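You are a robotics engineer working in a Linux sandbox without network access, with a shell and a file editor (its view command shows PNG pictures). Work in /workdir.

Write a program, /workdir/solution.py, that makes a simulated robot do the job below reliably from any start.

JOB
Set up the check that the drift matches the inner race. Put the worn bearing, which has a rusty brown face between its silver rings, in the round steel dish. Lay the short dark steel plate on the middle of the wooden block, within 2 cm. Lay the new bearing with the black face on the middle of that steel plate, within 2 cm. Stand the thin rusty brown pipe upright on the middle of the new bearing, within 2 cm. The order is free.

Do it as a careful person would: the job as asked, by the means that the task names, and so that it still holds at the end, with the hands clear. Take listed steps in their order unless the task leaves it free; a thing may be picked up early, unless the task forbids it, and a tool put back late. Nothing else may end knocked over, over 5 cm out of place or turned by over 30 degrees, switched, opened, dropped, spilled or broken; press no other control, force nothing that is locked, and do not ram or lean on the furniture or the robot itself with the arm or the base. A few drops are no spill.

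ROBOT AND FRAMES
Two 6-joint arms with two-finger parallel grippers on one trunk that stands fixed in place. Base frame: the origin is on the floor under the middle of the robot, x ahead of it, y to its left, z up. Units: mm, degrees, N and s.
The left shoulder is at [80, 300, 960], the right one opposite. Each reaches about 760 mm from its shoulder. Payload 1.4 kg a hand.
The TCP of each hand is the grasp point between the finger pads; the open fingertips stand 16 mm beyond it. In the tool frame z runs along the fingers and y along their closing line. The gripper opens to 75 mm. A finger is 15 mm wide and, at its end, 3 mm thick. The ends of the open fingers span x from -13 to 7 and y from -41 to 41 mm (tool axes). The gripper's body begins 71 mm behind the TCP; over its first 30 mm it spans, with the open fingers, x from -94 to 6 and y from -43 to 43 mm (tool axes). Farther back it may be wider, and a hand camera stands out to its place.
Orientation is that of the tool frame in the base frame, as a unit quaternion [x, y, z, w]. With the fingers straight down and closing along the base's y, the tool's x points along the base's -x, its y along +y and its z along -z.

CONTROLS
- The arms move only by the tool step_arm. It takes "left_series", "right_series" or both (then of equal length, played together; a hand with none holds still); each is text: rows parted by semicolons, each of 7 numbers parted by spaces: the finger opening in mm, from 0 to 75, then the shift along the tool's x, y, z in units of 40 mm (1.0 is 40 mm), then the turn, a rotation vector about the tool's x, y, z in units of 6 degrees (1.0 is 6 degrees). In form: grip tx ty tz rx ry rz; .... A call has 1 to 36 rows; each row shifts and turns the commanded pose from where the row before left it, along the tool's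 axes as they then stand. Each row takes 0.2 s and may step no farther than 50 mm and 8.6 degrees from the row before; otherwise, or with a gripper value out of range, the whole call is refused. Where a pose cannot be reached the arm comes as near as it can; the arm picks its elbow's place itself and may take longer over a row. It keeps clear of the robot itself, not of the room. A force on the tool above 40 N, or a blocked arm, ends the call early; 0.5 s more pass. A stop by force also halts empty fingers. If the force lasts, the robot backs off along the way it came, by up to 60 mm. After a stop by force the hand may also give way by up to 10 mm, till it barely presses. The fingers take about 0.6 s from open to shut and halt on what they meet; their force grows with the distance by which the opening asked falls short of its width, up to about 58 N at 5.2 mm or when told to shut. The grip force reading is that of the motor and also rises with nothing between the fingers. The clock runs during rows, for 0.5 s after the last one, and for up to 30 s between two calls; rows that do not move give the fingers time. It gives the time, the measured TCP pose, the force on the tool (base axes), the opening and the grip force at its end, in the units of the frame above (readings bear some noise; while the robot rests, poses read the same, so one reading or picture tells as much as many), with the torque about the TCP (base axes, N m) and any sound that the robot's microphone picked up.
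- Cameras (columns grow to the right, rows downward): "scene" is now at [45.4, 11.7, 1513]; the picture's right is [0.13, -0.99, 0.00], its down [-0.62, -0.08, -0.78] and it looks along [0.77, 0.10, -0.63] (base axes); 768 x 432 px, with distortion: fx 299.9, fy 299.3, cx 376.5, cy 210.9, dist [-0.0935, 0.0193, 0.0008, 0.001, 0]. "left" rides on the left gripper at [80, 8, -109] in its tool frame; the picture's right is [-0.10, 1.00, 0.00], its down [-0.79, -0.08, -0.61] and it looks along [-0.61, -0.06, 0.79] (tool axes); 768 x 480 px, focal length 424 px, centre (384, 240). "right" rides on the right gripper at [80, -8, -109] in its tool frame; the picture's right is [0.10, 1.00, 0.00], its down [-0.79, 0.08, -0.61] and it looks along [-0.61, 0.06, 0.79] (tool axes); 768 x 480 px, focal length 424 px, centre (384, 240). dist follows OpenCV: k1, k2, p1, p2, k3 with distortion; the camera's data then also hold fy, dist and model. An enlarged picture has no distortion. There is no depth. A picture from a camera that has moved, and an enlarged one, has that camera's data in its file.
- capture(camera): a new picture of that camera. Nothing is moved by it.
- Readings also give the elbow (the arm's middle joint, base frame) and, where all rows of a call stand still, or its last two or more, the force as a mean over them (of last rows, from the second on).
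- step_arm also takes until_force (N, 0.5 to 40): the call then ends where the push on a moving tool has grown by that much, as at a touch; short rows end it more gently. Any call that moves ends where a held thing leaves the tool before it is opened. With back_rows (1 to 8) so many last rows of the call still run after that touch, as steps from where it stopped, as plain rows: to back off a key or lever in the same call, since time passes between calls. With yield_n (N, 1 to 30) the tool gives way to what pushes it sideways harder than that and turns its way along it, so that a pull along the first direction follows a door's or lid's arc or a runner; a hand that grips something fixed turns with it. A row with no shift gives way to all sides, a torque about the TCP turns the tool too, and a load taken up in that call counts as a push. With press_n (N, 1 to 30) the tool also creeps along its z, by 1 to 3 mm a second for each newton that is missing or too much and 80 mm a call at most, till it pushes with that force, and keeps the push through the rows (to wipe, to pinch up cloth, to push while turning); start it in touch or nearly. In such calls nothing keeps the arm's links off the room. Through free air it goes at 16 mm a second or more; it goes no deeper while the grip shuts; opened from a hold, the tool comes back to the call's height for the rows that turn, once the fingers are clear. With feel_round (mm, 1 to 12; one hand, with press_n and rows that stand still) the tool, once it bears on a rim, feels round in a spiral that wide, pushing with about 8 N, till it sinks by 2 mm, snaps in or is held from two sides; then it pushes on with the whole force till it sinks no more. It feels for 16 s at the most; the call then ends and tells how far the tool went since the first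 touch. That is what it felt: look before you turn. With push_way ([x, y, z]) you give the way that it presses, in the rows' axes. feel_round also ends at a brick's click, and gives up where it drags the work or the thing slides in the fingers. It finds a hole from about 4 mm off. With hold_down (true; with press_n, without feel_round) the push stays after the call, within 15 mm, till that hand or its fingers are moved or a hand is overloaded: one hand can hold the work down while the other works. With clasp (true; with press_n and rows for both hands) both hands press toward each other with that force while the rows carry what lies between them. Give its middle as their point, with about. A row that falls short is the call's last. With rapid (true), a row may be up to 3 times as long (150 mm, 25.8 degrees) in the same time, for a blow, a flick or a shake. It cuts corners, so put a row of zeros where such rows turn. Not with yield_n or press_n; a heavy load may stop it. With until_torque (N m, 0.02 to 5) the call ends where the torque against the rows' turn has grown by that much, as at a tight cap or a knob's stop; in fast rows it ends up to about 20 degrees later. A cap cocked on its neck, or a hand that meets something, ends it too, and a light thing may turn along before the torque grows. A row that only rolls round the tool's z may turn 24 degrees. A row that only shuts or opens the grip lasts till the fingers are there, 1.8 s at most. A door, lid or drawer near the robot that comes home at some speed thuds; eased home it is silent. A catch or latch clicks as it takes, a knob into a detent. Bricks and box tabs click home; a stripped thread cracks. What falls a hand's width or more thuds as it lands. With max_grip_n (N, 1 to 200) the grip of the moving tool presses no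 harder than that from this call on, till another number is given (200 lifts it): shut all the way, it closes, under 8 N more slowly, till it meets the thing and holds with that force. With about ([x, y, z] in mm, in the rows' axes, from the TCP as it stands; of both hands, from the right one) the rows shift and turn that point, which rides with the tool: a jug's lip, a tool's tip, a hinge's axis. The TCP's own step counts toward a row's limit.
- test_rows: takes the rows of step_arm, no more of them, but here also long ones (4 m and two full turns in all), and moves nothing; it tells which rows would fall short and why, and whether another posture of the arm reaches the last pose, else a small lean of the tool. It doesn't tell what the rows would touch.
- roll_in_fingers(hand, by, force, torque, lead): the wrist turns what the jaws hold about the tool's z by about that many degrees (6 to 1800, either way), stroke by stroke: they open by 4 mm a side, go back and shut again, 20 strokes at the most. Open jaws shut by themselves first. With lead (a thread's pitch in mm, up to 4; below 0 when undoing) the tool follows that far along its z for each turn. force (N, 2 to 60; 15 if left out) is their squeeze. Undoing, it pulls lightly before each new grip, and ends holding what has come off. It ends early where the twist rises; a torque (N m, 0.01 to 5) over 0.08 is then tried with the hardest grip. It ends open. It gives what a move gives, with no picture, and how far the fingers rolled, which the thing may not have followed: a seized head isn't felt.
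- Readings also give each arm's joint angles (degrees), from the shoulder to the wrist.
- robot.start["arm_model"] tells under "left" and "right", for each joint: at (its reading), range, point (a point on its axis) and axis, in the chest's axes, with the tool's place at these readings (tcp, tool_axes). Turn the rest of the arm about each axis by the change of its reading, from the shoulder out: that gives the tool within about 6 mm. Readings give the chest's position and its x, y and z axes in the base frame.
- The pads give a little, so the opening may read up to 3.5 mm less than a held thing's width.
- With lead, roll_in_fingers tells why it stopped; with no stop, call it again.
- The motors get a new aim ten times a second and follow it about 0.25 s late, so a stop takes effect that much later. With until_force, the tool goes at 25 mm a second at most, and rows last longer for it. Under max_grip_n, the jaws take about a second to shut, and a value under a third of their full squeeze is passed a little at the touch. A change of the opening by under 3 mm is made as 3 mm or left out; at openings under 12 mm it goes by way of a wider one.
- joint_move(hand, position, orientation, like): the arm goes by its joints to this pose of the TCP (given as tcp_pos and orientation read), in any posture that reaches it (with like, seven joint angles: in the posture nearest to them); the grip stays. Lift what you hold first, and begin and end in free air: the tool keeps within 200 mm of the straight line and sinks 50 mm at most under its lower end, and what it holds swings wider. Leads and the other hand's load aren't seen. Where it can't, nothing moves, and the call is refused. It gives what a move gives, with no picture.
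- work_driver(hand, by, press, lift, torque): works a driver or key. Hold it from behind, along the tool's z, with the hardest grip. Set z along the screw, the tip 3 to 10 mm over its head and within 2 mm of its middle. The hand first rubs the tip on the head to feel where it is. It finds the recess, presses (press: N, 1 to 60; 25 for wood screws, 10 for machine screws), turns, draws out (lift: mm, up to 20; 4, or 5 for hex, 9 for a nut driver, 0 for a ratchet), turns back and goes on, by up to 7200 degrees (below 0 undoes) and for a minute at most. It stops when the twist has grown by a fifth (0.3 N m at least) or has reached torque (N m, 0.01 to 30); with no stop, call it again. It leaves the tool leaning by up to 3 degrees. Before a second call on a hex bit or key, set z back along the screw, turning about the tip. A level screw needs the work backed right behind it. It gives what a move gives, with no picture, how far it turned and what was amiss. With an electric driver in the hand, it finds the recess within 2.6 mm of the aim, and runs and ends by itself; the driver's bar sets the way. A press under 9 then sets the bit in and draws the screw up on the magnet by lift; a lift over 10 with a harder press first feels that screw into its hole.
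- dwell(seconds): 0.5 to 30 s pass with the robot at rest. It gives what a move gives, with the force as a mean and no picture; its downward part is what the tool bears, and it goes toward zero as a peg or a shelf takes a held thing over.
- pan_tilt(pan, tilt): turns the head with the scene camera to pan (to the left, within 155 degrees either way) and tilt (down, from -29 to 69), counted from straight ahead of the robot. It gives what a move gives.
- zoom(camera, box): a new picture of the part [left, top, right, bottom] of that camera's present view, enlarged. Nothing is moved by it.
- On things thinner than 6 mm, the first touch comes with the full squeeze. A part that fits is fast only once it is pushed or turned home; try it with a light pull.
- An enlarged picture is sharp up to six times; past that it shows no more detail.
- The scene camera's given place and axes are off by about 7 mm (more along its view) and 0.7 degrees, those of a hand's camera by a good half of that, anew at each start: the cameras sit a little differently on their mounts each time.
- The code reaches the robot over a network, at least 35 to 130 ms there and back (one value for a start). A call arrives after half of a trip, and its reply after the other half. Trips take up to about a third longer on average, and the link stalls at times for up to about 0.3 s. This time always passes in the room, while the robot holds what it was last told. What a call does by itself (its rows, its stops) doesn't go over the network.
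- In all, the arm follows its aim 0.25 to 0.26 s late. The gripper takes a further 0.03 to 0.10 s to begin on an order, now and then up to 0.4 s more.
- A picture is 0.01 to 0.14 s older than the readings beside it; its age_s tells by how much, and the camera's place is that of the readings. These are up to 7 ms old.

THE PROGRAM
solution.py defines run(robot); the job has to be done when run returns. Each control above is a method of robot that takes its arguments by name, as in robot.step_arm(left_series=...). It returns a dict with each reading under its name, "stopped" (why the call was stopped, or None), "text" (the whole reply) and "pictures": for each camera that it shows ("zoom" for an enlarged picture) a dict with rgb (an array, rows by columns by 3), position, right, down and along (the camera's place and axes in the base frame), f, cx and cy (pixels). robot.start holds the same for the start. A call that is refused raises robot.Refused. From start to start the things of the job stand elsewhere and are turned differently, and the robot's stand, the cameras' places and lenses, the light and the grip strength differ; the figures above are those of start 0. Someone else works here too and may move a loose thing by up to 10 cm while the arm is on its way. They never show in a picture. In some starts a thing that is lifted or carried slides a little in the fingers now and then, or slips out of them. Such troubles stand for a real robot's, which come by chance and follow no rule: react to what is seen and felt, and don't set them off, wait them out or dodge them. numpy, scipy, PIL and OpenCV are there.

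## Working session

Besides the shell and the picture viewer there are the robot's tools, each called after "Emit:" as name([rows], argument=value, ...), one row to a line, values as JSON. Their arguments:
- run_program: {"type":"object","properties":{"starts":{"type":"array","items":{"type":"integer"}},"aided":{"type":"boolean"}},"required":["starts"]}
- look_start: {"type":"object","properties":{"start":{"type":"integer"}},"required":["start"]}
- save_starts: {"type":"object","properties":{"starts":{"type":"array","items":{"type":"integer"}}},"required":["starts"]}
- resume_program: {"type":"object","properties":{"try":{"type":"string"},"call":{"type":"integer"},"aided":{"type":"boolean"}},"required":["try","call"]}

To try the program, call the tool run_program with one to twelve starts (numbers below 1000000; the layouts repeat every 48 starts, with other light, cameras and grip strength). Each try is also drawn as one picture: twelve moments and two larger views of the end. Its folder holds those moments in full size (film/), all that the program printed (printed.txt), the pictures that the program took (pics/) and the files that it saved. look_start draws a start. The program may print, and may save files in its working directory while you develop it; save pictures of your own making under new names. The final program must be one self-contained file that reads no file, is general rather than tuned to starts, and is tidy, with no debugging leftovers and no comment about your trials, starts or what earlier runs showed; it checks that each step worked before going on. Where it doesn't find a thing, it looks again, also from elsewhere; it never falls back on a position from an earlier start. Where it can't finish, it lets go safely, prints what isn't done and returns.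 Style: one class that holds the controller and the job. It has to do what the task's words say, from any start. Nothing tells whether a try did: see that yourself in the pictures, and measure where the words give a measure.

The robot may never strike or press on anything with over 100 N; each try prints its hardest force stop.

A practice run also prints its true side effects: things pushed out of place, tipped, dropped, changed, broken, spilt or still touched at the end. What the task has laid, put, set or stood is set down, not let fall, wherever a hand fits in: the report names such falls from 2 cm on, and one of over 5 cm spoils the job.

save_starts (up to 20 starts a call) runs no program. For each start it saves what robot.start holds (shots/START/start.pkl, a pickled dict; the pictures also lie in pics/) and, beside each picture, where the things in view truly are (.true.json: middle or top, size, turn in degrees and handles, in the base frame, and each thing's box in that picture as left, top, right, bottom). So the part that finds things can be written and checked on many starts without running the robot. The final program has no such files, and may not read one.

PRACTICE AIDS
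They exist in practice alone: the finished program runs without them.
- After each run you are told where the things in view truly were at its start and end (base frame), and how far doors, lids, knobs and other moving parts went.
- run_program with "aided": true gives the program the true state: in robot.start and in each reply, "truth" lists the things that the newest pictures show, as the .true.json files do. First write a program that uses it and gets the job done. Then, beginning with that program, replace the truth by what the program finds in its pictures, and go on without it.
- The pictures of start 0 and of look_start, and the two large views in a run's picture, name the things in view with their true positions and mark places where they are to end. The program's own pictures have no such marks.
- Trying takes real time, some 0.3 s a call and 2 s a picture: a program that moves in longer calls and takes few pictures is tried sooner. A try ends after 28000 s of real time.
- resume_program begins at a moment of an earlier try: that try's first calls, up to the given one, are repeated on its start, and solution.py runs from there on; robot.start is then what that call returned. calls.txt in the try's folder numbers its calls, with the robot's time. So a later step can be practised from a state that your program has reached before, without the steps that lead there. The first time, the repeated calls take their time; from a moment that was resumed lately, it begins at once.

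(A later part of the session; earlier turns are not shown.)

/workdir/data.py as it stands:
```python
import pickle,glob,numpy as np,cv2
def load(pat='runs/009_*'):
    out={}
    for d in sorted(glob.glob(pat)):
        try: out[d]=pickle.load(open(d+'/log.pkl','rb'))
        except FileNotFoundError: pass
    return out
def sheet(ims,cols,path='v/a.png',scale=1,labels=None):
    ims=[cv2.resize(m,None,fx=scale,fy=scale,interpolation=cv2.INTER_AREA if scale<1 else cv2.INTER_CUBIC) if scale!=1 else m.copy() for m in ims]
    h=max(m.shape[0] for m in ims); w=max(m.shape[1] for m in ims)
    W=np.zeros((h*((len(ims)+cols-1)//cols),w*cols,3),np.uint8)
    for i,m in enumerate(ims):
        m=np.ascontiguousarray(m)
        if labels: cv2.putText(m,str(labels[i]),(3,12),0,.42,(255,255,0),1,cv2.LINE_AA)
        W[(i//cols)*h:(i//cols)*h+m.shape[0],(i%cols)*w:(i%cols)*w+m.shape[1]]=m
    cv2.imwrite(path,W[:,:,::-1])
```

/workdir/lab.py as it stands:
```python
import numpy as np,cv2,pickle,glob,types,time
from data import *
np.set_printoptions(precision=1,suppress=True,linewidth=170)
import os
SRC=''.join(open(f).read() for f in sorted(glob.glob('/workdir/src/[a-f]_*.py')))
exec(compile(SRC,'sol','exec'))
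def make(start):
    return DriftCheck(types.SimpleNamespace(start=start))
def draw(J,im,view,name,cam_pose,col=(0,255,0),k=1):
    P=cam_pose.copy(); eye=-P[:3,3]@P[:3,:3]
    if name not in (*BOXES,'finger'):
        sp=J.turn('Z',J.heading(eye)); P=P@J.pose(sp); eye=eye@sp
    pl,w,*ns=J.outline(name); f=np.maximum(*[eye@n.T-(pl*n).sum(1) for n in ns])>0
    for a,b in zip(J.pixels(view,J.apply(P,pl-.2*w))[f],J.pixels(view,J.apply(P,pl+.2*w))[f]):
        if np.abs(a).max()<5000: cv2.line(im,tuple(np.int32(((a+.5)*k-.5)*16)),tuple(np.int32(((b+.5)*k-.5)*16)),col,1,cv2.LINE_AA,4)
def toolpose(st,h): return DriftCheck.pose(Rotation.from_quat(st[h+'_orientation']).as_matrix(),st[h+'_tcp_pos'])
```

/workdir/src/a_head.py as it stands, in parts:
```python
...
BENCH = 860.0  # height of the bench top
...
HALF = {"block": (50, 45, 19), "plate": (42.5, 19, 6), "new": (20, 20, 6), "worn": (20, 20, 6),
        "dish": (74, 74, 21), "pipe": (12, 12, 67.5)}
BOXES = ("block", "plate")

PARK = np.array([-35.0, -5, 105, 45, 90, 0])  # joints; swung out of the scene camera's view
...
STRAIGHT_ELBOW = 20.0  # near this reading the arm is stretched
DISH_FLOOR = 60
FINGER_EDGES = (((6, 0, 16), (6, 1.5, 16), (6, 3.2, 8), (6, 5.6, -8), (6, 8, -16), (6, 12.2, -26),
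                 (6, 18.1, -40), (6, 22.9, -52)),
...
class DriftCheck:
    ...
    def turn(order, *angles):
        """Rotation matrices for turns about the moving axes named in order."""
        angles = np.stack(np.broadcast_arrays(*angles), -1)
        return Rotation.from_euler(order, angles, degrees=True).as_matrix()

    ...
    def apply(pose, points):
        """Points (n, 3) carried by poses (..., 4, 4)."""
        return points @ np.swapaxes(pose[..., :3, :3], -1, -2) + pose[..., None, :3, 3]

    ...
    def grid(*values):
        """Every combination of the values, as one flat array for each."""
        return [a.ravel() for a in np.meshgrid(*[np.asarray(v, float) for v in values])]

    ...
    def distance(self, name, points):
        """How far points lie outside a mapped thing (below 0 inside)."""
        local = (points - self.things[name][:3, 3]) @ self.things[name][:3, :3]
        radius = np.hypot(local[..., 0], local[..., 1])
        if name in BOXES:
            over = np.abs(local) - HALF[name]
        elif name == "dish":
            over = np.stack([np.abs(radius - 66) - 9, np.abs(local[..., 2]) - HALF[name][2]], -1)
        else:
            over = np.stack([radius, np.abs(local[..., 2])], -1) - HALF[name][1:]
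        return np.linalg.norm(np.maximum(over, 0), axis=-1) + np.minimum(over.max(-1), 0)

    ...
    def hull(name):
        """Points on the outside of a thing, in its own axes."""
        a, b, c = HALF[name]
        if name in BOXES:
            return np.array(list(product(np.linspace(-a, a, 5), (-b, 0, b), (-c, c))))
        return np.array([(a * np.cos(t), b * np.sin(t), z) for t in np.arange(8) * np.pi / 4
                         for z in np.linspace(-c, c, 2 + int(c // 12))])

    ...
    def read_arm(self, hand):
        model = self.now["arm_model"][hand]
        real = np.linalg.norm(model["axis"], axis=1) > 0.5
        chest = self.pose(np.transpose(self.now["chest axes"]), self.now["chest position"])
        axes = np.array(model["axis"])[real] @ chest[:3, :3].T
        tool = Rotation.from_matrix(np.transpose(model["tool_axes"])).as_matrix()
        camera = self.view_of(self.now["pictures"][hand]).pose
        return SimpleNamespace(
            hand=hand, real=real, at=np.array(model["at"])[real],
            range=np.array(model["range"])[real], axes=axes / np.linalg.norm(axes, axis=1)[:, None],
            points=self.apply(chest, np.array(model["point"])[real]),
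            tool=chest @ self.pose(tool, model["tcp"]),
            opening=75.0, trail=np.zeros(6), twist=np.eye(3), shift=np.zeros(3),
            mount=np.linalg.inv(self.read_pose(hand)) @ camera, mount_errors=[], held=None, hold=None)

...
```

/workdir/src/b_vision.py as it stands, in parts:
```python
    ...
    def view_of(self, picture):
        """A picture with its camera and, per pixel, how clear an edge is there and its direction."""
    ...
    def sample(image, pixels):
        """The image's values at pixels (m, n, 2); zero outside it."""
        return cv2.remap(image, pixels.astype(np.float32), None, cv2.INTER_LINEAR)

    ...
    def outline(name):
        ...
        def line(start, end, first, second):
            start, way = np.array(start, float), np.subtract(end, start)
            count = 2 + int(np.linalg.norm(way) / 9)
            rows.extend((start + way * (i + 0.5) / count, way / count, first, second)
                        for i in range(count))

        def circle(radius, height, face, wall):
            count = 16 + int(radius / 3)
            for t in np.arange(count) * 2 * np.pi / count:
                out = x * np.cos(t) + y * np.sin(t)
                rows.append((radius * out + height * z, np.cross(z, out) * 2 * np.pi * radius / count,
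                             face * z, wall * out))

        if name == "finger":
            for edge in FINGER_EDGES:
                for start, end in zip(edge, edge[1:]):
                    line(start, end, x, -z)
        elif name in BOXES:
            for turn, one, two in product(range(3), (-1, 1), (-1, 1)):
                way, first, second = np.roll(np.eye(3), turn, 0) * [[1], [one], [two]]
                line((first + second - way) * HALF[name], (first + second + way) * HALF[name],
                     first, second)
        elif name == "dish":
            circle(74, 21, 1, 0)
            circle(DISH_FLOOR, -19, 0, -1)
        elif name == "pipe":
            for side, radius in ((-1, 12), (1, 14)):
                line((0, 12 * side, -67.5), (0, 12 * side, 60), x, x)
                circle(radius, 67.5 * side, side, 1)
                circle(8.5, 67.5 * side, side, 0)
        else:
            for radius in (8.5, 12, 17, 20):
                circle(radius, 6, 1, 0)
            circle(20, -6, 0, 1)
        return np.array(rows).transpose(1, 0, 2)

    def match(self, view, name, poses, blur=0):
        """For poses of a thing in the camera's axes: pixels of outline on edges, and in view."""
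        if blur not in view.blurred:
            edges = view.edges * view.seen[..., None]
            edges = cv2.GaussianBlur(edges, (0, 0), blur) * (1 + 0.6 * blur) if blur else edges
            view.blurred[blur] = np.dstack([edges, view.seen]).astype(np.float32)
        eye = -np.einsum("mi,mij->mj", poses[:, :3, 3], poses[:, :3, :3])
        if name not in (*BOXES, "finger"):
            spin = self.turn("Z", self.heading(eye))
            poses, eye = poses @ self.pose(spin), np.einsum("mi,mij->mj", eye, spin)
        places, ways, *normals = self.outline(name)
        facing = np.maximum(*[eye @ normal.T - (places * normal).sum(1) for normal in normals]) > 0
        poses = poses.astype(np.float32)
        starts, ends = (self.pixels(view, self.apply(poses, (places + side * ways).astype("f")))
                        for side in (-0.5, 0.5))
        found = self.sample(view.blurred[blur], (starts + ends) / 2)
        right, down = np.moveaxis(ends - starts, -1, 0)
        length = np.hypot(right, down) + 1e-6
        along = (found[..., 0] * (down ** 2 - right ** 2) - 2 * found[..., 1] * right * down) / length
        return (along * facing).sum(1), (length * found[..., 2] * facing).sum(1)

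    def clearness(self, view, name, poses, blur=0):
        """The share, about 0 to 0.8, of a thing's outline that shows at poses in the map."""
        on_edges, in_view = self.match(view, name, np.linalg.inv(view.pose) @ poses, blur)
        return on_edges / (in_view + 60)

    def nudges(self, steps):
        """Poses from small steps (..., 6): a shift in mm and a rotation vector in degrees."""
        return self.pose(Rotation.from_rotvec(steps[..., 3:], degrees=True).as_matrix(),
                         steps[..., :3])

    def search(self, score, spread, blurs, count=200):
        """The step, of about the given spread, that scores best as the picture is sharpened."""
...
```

```bash
cd /workdir && cat > src/d_scene.py <<'E'

    # ---------------------------------------------------------------- the scene camera

    def aim_head(self, pan):
        self.robot.pan_tilt(pan=pan, tilt=HEAD_TILT)
        self.now = self.robot.capture(camera="scene")
        self.scene = self.now["pictures"]["scene"]

    def scene_view(self, middle, half):
        """An enlarged picture of the box with that middle and those half sizes."""
        camera = self.scene
        corners = middle + np.array(list(product((-1, 1), repeat=3))) * half - camera["position"]
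        lens = np.array([[camera["f"], 0, camera["cx"]], [0, camera["fy"], camera["cy"]], [0, 0, 1]])
        local = corners @ np.transpose([camera["right"], camera["down"], camera["along"]])
        pixels = cv2.projectPoints(local, np.zeros(3), np.zeros(3), lens,
                                   np.array(camera["dist"], float))[0][:, 0]
        pixels = np.clip(pixels, 0, camera["rgb"].shape[1::-1])
        box = [*np.floor(pixels.min(0)), *np.ceil(pixels.max(0))]
        self.now = self.robot.zoom(camera="scene", box=[int(side) for side in box])
        return self.view_of(self.now["pictures"]["zoom"])

    def resting(self, name, x, y, yaw, upright=False, floor=None):
        """Poses of a thing at rest there, on the bench or on the things that can bear it."""
        x, y, yaw = np.broadcast_arrays(x, y, yaw)
        if floor is None:
            floor = np.full(x.shape, BENCH)
            for other in NAMES[:NAMES.index(name)]:
                if other in self.things:
                    level = self.things[other][2, 3]
                    local = (np.stack([x, y, x * 0 + level], -1) - self.things[other][:3, 3])
                    if other == "dish":
                        over, top = np.linalg.norm(local, axis=-1) < 70, BENCH + 2
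                    else:
                        over = self.distance(other, local + self.things[other][:3, 3]) < 0
                        top = level + HALF[other][2]
                    floor = np.where(over, np.maximum(floor, top), floor)
        lying = name == "pipe" and not upright
        return self.pose(self.turn("ZY", yaw, 90 * lying),
                         np.stack([x, y, x * 0 + floor + HALF[name][0 if lying else 2]], -1))

    def colour(self, view, name, poses):
        """How red and how bright a thing's face is at these poses, beside the bench."""
        if name in BOXES:
            face = np.array(list(product((-0.7, -0.25, 0.25, 0.7), (-0.6, 0.6), (1,)))) * HALF[name]
        elif name == "pipe":
            face = np.outer(np.linspace(-55, 55, 12), (0, 0, 1))
        else:
            face = np.array([(14.5 * np.cos(t), 14.5 * np.sin(t), 6) for t in np.arange(24) / 3.82])
        pixels = self.pixels(view, self.apply(np.linalg.inv(view.pose) @ poses, face))
        red, green, _ = np.log((self.sample(view.rgb, pixels).mean(1) + 5) / self.bench_colour).T
        return red - green, green

    def merit(self, view, name, poses, blur):
        """How well poses of a thing fit a scene picture: by its outline and its colour."""
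        merit = self.clearness(view, name, poses, blur)
        if name in COLOURS:
            for value, (low, high) in zip(self.colour(view, name, poses), COLOURS[name]):
                merit = merit - np.clip(3 * np.maximum(low - value, value - high), 0, 0.3)
        return merit

    def refine(self, view, name, pose, doubt=6):
        """The best pose near a resting one, and its merit; none where others are in its way."""
        around = self.pose(place=pose[:3, 3])
        turning = 0 if name not in (*BOXES, "pipe") or pose[2, 2] > 0.9 and name == "pipe" else doubt

        def poses(steps):
            return around @ self.nudges(steps) @ np.linalg.inv(around) @ pose

        step = self.search(lambda steps, blur: self.merit(view, name, poses(steps), blur),
                           (doubt, doubt, 0, 0, 0, turning), (3, 1.5, 0), 100)
        pose = poses(step)
        sight = view.pose[:3, 3] - pose[:3, 3]
        sight = np.outer(np.arange(25, 90, 5), sight / np.linalg.norm(sight)) + pose[:3, 3]
        body = np.vstack([self.apply(pose, self.hull(name)), pose[:3, 3]])
        for other in self.things.keys() - {name}:
            hidden = other == "block" and self.distance(other, sight).min() < -3
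            if hidden or self.distance(other, body).min() < -4:
                return pose, 0
        return pose, self.merit(view, name, pose[None], 0)[0]

    def hunt(self, tiles, name):
        """Likely poses of a thing anywhere on the bench, the best first."""
        yaws = {"block": range(0, 180, 15), "plate": range(0, 180, 12), "pipe": range(0, 180, 9)}
        step = 4 if name in BEARINGS else 7
        found = []
        for middle, view in tiles:
            x, y = self.grid(np.arange(self.edge + 8, FAR_SIDE, step),
                             middle + np.arange(-TILE + 20, TILE - 20, step))
            sets = [self.resting(name, x, y, yaw) for yaw in yaws.get(name, (0,))]
            if name == "pipe":
                sets.append(self.resting(name, x, y, 0, upright=True))
            merits = np.concatenate([self.merit(view, name, poses, 3) for poses in sets])
            poses = np.concatenate(sets)
            for _ in range(5):
                best = poses[np.argmax(merits)]
                merits[np.linalg.norm(poses[:, :3, 3] - best[:3, 3], axis=1) < 18] = -1
                found.append(self.refine(view, name, best))
        return sorted(found, key=lambda pair: -pair[1])

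    def find_edge(self, tiles):
        """Where the bench begins, and its colour."""
        places = np.arange(NEAR_SIDE, FAR_SIDE - 150, 1.0)
        merit = sum(self.clearness(view, "bench", self.pose(place=np.outer(places, (1, 0, 0))
                                                            + (0, middle, BENCH)), 1)
                    for middle, view in tiles)
        self.edge = places[np.argmax(merit)]
        colours = []
        for middle, view in tiles:
            points = np.transpose(self.grid(self.edge + np.arange(20, 200, 10),
                                            middle + np.arange(-200, 200, 10), [BENCH]))
            pixels = self.pixels(view, self.apply(np.linalg.inv(view.pose), points))
            colours.append(self.sample(view.rgb, pixels[None])[0])
        self.bench_colour = np.median(np.vstack(colours), 0) + 5
E
python3 - <<'E'
s=open('/workdir/src/a_head.py').read()
s=s.replace('BOXES = ("block", "plate")\n','''NAMES = ("block", "dish", "plate", "new", "worn", "pipe")  # what can bear a thing comes before it
BOXES, BEARINGS = ("block", "plate"), ("new", "worn")
COLOURS = {}
NEAR_SIDE, FAR_SIDE, TILE, HEAD_TILT = 330, 800, 280, 48
''')
open('/workdir/src/a_head.py','w').write(s)
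s=open('/workdir/src/b_vision.py').read()
s=s.replace('''        elif name in BOXES:
            for turn''','''        elif name == "bench":
            for depth in (0, BENCH_THICK):
                line((0, -240, -depth), (0, 240, -depth), -x, z)
        elif name in BOXES:
            for turn''')
s=s.replace('if name not in (*BOXES, "finger"):','if name in ROUND:')
open('/workdir/src/b_vision.py','w').write(s)
s=open('/workdir/src/a_head.py').read()
s=s.replace('COLOURS = {}\n','ROUND = ("dish", "pipe", *BEARINGS)\nCOLOURS = {}\nBENCH_THICK = 40\n')
open('/workdir/src/a_head.py','w').write(s)
E
sed -i 's/if name not in (\*BOXES,.finger.):/if name in ROUND:/' lab.py
cat > sv.py <<'E'
from lab import *
import lab
D=load(); ims=[]
for d,(log,T,st) in D.items():
    J=make(pickle.load(open('shots/%s/start.pkl'%d.split('start')[1],'rb')))
    tiles=[(m,J.view_of(l['pic'])) for m,l in zip((-190,250),[l for l in log if l['tag']=='over'])]
    J.find_edge(tiles); print(d,J.edge,J.bench_colour)
    for n in NAMES:
        t=time.time(); F=J.hunt(tiles,n); t=time.time()-t
        k=0 if n!='new' else int(np.linalg.norm(F[1][0][:2,3]-T[n][:2,3])<20 and np.linalg.norm(F[0][0][:2,3]-T[n][:2,3])>20)
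        if n=='new': k=int(np.argmin([np.linalg.norm(f[0][:2,3]-T[n][:2,3]) for f in F]))
        P=F[k][0]; v=tiles[int(P[1,3]>30)][1]
        oth=[f for f in F if np.linalg.norm(f[0][:2,3]-P[:2,3])>12 and (n!='new' or np.linalg.norm(f[0][:2,3]-T['worn'][:2,3])>20)]
        print('  %-6s'%n,P[:3,3]-T[n][:3,3],'%.2f'%F[k][1],'next %.2f'%oth[0][1],oth[0][0][:3,3],'col %.3f %.2f'%tuple(c[0] for c in J.colour(v,n,P[None])),'%.1fs'%t)
        J.things[n]=P
    for m,v in tiles:
        im=v.rgb.astype(np.uint8)
        for n in J.things: draw(J,im,v,n,np.linalg.inv(v.pose)@J.things[n])
        draw(J,im,v,'bench',np.linalg.inv(v.pose)@J.pose(place=(J.edge,m,BENCH)),(255,0,0))
        ims.append(im)
sheet(ims[:4],2)
E
time python3 sv.py
```

```text
runs/009_start18 368.0 [136.3 128.9 114.9]
  block  [-13.4  10.2   0. ] 0.50 next 0.37 [ 397.3 -258.   879. ] col 0.049 0.60 1.2s
  dish   [-12.6   7.    0. ] 0.48 next 0.38 [ 748.6 -284.7  881. ] col -0.011 0.30 0.1s
  plate  [-13.6  10.2   0. ] 0.66 next 0.45 [480.  -63.4 904. ] col 0.059 -0.07 0.9s
  new    [-13.6   8.8   0. ] 0.72 next 0.30 [ 767.4 -250.4  866. ] col -0.029 -0.24 0.4s
  worn   [-124.4  -17.    12. ] 0.66 next 0.63 [546.4  62.4 866. ] col -0.028 -0.24 0.4s
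  pipe   [ 43.9 137.9  38. ] 0.43 next 0.40 [ 411.3 -210.3  872. ] col 0.050 0.47 1.7s
runs/009_start2 487.0 [146.4 145.7 136. ]
  block  [ 4.1 -1.8  0. ] 0.58 next 0.44 [504.6 -50.9 879. ] col 0.038 0.54 0.8s
  dish   [ 5.9 -4.5  0. ] 0.43 next 0.27 [536.1 271.4 881. ] col -0.013 0.39 0.1s
  plate  [ 4.9 -0.9  0. ] 0.64 next 0.46 [568. -45. 904.] col 0.057 -0.09 0.7s
  new    [ 5.8 -2.3  0. ] 0.72 next 0.27 [762. 501. 866.] col -0.030 -0.28 0.3s
  worn   [-77.6 -21.5  12. ] 0.68 next 0.65 [609.8  82.2 866. ] col -0.030 -0.29 0.3s
  pipe   [ 30.4 156.   38. ] 0.46 next 0.41 [ 526.1 -220.8  872. ] col 0.034 0.43 1.2s
runs/009_start26 485.0 [172.  157.1 139.6]
  block  [6.  3.8 0. ] 0.65 next 0.40 [ 659.4 -105.2  879. ] col -0.091 0.50 0.8s
  dish   [5.6 5.1 0. ] 0.44 next 0.26 [546.1 225.6 881. ] col -0.061 0.41 0.1s
  plate  [5.6 4.3 0. ] 0.73 next 0.44 [599.6 -97.  904. ] col 0.060 -0.15 0.6s
  new    [5.9 4.8 0. ] 0.72 next 0.26 [764.7 521.1 866. ] col -0.022 -0.27 0.3s
  worn   [-74.4  -9.1  12. ] 0.71 next 0.65 [639.   13.4 866. ] col -0.021 -0.27 0.2s
  pipe   [ 62.1 104.7  38. ] 0.45 next 0.42 [ 526.8 -218.6  872. ] col -0.073 0.40 1.2s
runs/009_start30 372.0 [121.  129.9 125. ]
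  block  [-9.2 -3.4  0. ] 0.58 next 0.41 [528.4 -53.8 879. ] col 0.041 0.58 1.1s
  dish   [-12.4  -6.3   0. ] 0.49 next 0.41 [ 763.1 -287.8  881. ] col -0.008 0.44 0.1s
  plate  [-7.5 -4.   0. ] 0.65 next 0.47 [525.9 -46.2 904. ] col 0.057 -0.03 0.9s
  new    [-10.8  -5.5   0. ] 0.71 next 0.34 [ 793.2 -303.2  866. ] col -0.034 -0.26 0.4s
  worn   [-11.8  -4.4   0. ] 0.65 next 0.65 [475.7  93.7 878. ] col 0.070 -0.16 0.3s
  pipe   [ 88.9 154.8  38. ] 0.45 next 0.42 [ 418.4 -226.4  872. ] col 0.043 0.47 1.7s
runs/009_start39 511.0 [133.  137.1 130.8]
  block  [-20.5 -14.5   0. ] 0.63 next 0.37 [527.7  61.9 879. ] col 0.075 0.57 0.8s
  dish   [-19.8 -12.5   0. ] 0.50 next 0.32 [591.1  60.9 881. ] col 0.006 0.60 0.1s
  plate  [-19.2 -13.6   0. ] 0.58 next 0.43 [ 624.  -163.6  904. ] col 0.058 -0.02 0.6s
  new    [-19.9 -13.8   0. ] 0.72 next 0.70 [696.2 -72.7 866. ] col -0.024 -0.16 0.3s
  worn   [-20.8 -14.7   0. ] 0.70 next 0.69 [584.5 -68.6 878. ] col 0.061 -0.12 0.2s
  pipe   [-21.1 -11.5   0. ] 0.41 next 0.39 [ 610.1 -186.1  910. ] col 0.145 -0.41 1.1s
runs/009_start6 548.0 [154.7 153.3 144. ]
  block  [20.4 -5.4  0. ] 0.66 next 0.41 [726.1  69.5 879. ] col 0.011 0.49 0.7s
  dish   [14.8 -2.5  0. ] 0.43 next 0.26 [673.9  77.  919. ] col -0.005 0.26 0.1s
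  plate  [18.4 -6.5  0. ] 0.57 next 0.44 [662.   61.2 904. ] col 0.056 -0.09 0.5s
  new    [18.7 -4.5  0. ] 0.71 next 0.69 [720.  198.6 866. ] col -0.026 -0.31 0.2s
  worn   [-69.8   3.7  12. ] 0.71 next 0.69 [720.  198.6 866. ] col -0.026 -0.31 0.2s
  pipe   [ 74.3 262.1  38. ] 0.61 next 0.48 [ 591.1 -184.1  872. ] col 0.015 0.37 0.9s
real	0m22.997s
user	0m42.102s
sys	0m0.809s
```

View /workdir/v/a.png

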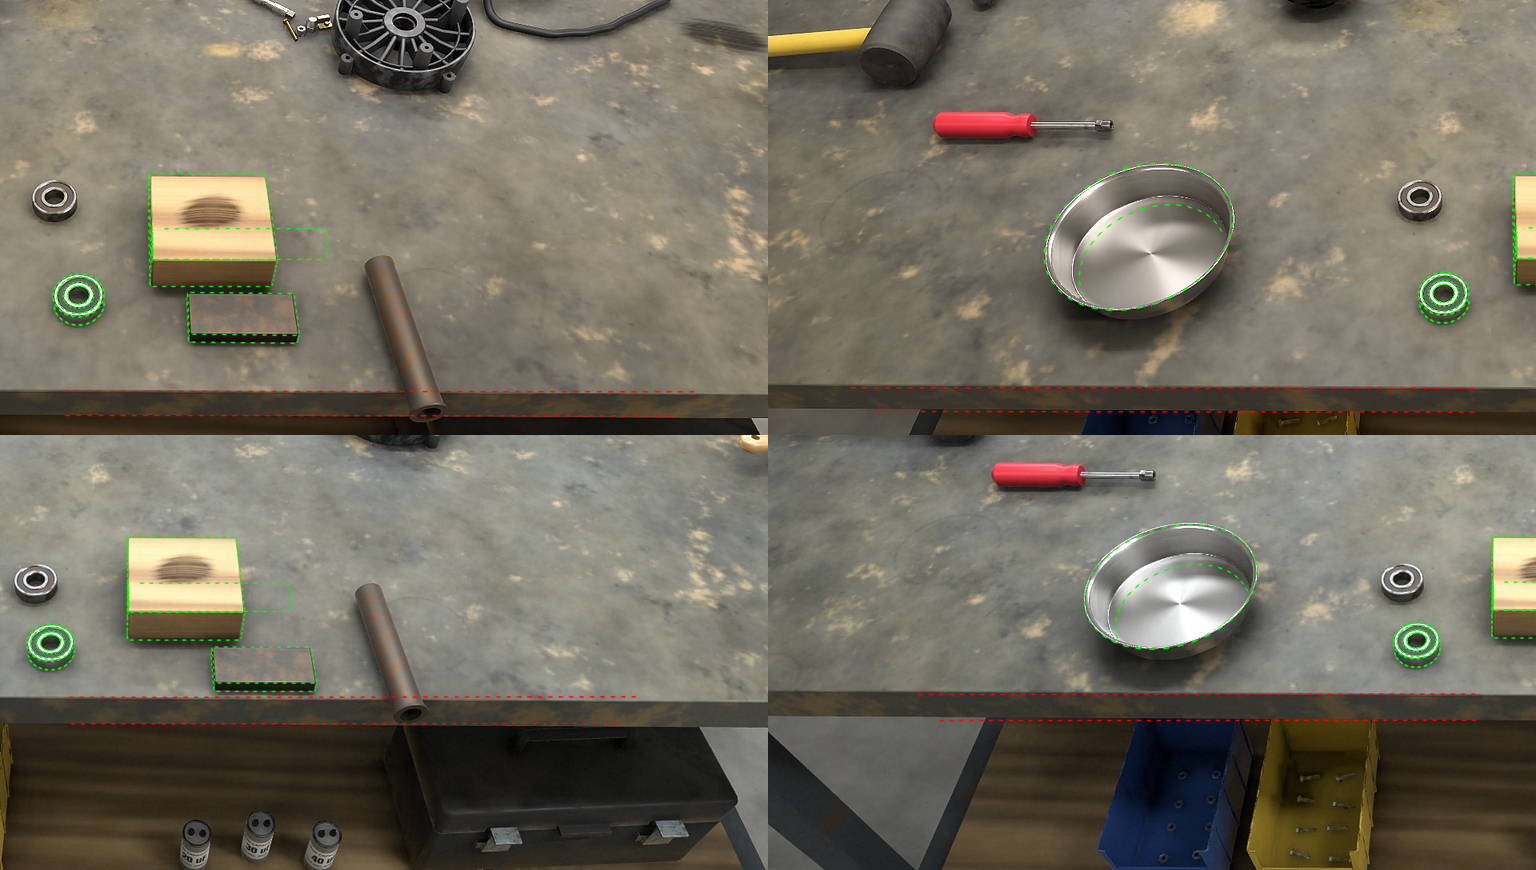

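```bash
cd /workdir && cat > sz.py <<'E'
from lab import *
D=load(); prof={}; 
R={(r[0],r[2]):r for r in pickle.load(open('loc.pkl','rb'))}
for d,(log,T,st) in D.items():
    J=make(pickle.load(open('shots/%s/start.pkl'%d.split('start')[1],'rb'))); J.things=dict(T)
    # scene camera fitted to the truth
    for l in log:
        if l['tag'] not in('over','z_bearings'): continue
        v=J.view_of(l['pic']); piv=J.pose(place=T['block'][:3,3])
        cam=lambda s: piv@J.nudges(s)@np.linalg.inv(piv)@v.pose
        def sc(s,b):
            r=[J.match(v,n,np.linalg.inv(cam(s))@T[n],b) for n in T]; return sum(a/(b_+100) for a,b_ in r)
        ss=np.array([J.search(sc,[12,12,8,.5,.5,.5],(10,6,3,1.5,0,0),300) for i in range(3)]); v.pose=cam(ss)[np.argmax(sc(ss,0))]
        def ring(n,r,z,t0=0,t1=360):
            t=np.radians(np.linspace(t0,t1,60)); P=lambda t:J.pixels(v,J.apply(np.linalg.inv(v.pose),T[n][:3,3]+np.c_[r*np.cos(t),r*np.sin(t),0*t+z]))
            a,b=P(t),P(t+.01); w=b-a; w/=np.linalg.norm(w,axis=1)[:,None]; f=J.sample(v.edges,a[None])[0]
            return (f[:,0]*(w[:,1]**2-w[:,0]**2)-2*f[:,1]*w[:,0]*w[:,1]).mean()
        if l['tag']=='z_bearings':
            prof.setdefault('b',[]).append([ring('new',r,6) for r in np.arange(7,22,.5)])
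        elif 0<J.pixels(v,(np.linalg.inv(v.pose)@T['dish'])[:3,3])[0]<700:
            prof.setdefault('rim',[]).append([[ring('dish',r,z) for r in range(68,78)] for z in (19,20,21,22)])
            prof.setdefault('fl',[]).append([[ring('dish',r,z,-80,110) for r in range(58,70)] for z in (-21,-20,-19,-17)])
for k,v in prof.items(): print(k,len(v)); print((np.mean(v,0)*100).round().astype(int))
E
python3 sz.py
```

```text
rim 7
[[16 30 49 58 57 58 58 46 35 27]
 [18 29 46 54 52 56 65 58 33 24]
 [23 30 36 46 50 57 67 59 42 25]
 [26 28 30 37 48 58 59 57 54 30]]
fl 7
[[ 5  3  1  1  1  3  6 10 13 17 19 19]
 [ 4  3  1  2  3  6  9 13 16 19 19 19]
 [ 3  2  2  4  6  8 11 15 18 20 19 19]
 [ 2  4  7  9 10 12 15 18 20 20 22 24]]
b 6
[ 9 35 68 85 81 58 31 34 63 82 77 60 40 31 25 24 28 33 43 63 77 75 57 50 62 78 73 53 28 11]
```

```bash
cd /workdir && python3 - <<'E'
import re
s=open('src/a_head.py').read()
s=s.replace("DISH_FLOOR = 60\n","")
s=s.replace("np.abs(radius - 66) - 9","np.abs(radius - 70) - 6")
s=s.replace('COLOURS = {}\n','''# The least and the most of each face's redness and brightness beside the bench (logarithms).
COLOURS = {"block": ((-1, 1), (0.25, 2)), "plate": ((0.03, 0.2), (-0.7, 0.15)),
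           "pipe": ((0.08, 0.4), (-0.9, 0)), "new": ((-1, -0.04), (-2, 2)),
           "worn": ((0.08, 1), (-2, 2))}
''')
open('src/a_head.py','w').write(s)
s=open('src/b_vision.py').read()
s=s.replace("circle(DISH_FLOOR, -19, 0, -1)","circle(68, -19, 0, -1)").replace("(8.5, 12, 17, 20)","(8.6, 11.7, 17.2, 19.8)")
open('src/b_vision.py','w').write(s)
s=open('src/d_scene.py').read()
s=s.replace("if other in self.things:\n","if other in self.things and {name, other} != set(BEARINGS):\n")
open('src/d_scene.py','w').write(s)
E
python3 sv.py | grep -v "^runs" | sort -k1,1 -s
```

```text
  block  [-13.4  10.2   0. ] 0.50 next 0.33 [537.3 -66.8 879. ] col 0.049 0.60 1.5s
  block  [ 4.2 -1.8  0. ] 0.58 next 0.27 [638.9 -52.6 879. ] col 0.038 0.54 0.9s
  block  [5.9 4.  0. ] 0.65 next 0.30 [ 660.6 -105.2  879. ] col -0.091 0.50 0.9s
  block  [-9.2 -3.4  0. ] 0.58 next 0.32 [587.1 -49.  879. ] col 0.041 0.58 1.3s
  block  [-20.5 -14.5   0. ] 0.63 next 0.33 [ 685.4 -173.   879. ] col 0.075 0.57 0.9s
  block  [20.4 -5.4  0. ] 0.66 next 0.35 [732.2  64.4 879. ] col 0.011 0.49 0.8s
  dish   [-12.7   7.1   0. ] 0.54 next 0.35 [ 794.1 -426.3  881. ] col -0.011 0.30 0.1s
  dish   [ 7.2 -2.6  0. ] 0.50 next 0.24 [538.3 264.3 881. ] col -0.013 0.39 0.1s
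  dish   [5.6 5.  0. ] 0.49 next 0.25 [544.6 223.8 881. ] col -0.061 0.41 0.1s
  dish   [-12.8  -6.    0. ] 0.54 next 0.38 [ 757.9 -299.   881. ] col -0.008 0.45 0.1s
  dish   [-21.6 -13.6   0. ] 0.51 next 0.31 [592.   55.7 881. ] col 0.005 0.60 0.1s
  dish   [14.9 -3.   0. ] 0.40 next 0.28 [707.3 434.5 881. ] col -0.005 0.26 0.1s
  new    [-13.6   8.8   0. ] 0.71 next 0.30 [ 767.4 -250.5  866. ] col -0.029 -0.24 0.4s
  new    [ 5.8 -2.3  0. ] 0.69 next 0.13 [622.2 285.8 868. ] col -0.030 -0.28 0.3s
  new    [5.8 4.7 0. ] 0.66 next 0.18 [567.3 203.7 868. ] col -0.022 -0.27 0.3s
  new    [-10.6  -5.4   0. ] 0.70 next 0.29 [ 777.1 -339.   866. ] col -0.035 -0.27 0.4s
  new    [-20.  -13.8   0. ] 0.67 next 0.40 [696.1 -72.7 866. ] col -0.024 -0.16 0.3s
  new    [18.6 -4.4  0. ] 0.66 next 0.17 [675.6 381.8 868. ] col -0.026 -0.31 0.3s
  pipe   [-12.8  15.8   0. ] 0.40 next 0.34 [ 390.  -210.9  872. ] col 0.129 -0.30 2.0s
  pipe   [2.  5.1 0. ] 0.41 next 0.27 [751.4 438.4 872. ] col 0.147 -0.45 1.4s
  pipe   [2.8 7.4 0. ] 0.42 next 0.30 [754.2 457.4 872. ] col 0.154 -0.43 1.4s
  pipe   [-5.6 -0.4  0. ] 0.42 next 0.32 [ 382.7 -229.3  872. ] col 0.118 -0.26 2.0s
  pipe   [-21.1 -11.5   0. ] 0.41 next 0.30 [767.8 372.8 872. ] col 0.145 -0.41 1.4s
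  pipe   [17.1 -8.1  0. ] 0.48 next 0.30 [802.3 483.9 872. ] col 0.100 -0.11 1.1s
  plate  [-13.6  10.2   0. ] 0.66 next 0.28 [ 394.2 -230.8  866. ] col 0.059 -0.07 1.1s
  plate  [ 4.9 -0.9  0. ] 0.64 next 0.29 [787.5 480.7 866. ] col 0.057 -0.09 0.9s
  plate  [5.6 4.3 0. ] 0.73 next 0.29 [791.1 500.2 866. ] col 0.060 -0.15 0.8s
  plate  [-7.5 -3.9  0. ] 0.65 next 0.28 [ 402.8 -247.4  866. ] col 0.057 -0.03 1.0s
  plate  [-19.2 -13.6   0. ] 0.58 next 0.27 [ 544.6 -310.2  866. ] col 0.058 -0.02 0.7s
  plate  [18.4 -6.8  0. ] 0.58 next 0.26 [ 581.1 -200.7  866. ] col 0.057 -0.09 0.6s
  worn   [-15.7   8.5   0. ] 0.63 next 0.21 [637.5 509.5 866. ] col 0.070 -0.18 0.4s
  worn   [ 5.6 -3.   0. ] 0.60 next 0.27 [761.9 502.7 866. ] col 0.063 -0.19 0.3s
  worn   [7.  5.3 0. ] 0.62 next 0.27 [764.  522.8 866. ] col 0.074 -0.20 0.3s
  worn   [-11.8  -4.4   0. ] 0.64 next 0.23 [632.7 493.8 866. ] col 0.070 -0.16 0.4s
  worn   [-21.  -14.7   0. ] 0.64 next 0.27 [777.9 433.9 866. ] col 0.062 -0.11 0.3s
  worn   [20.9 -4.5  0. ] 0.64 next 0.23 [803.6 488.5 866. ] col 0.064 -0.20 0.3s
```

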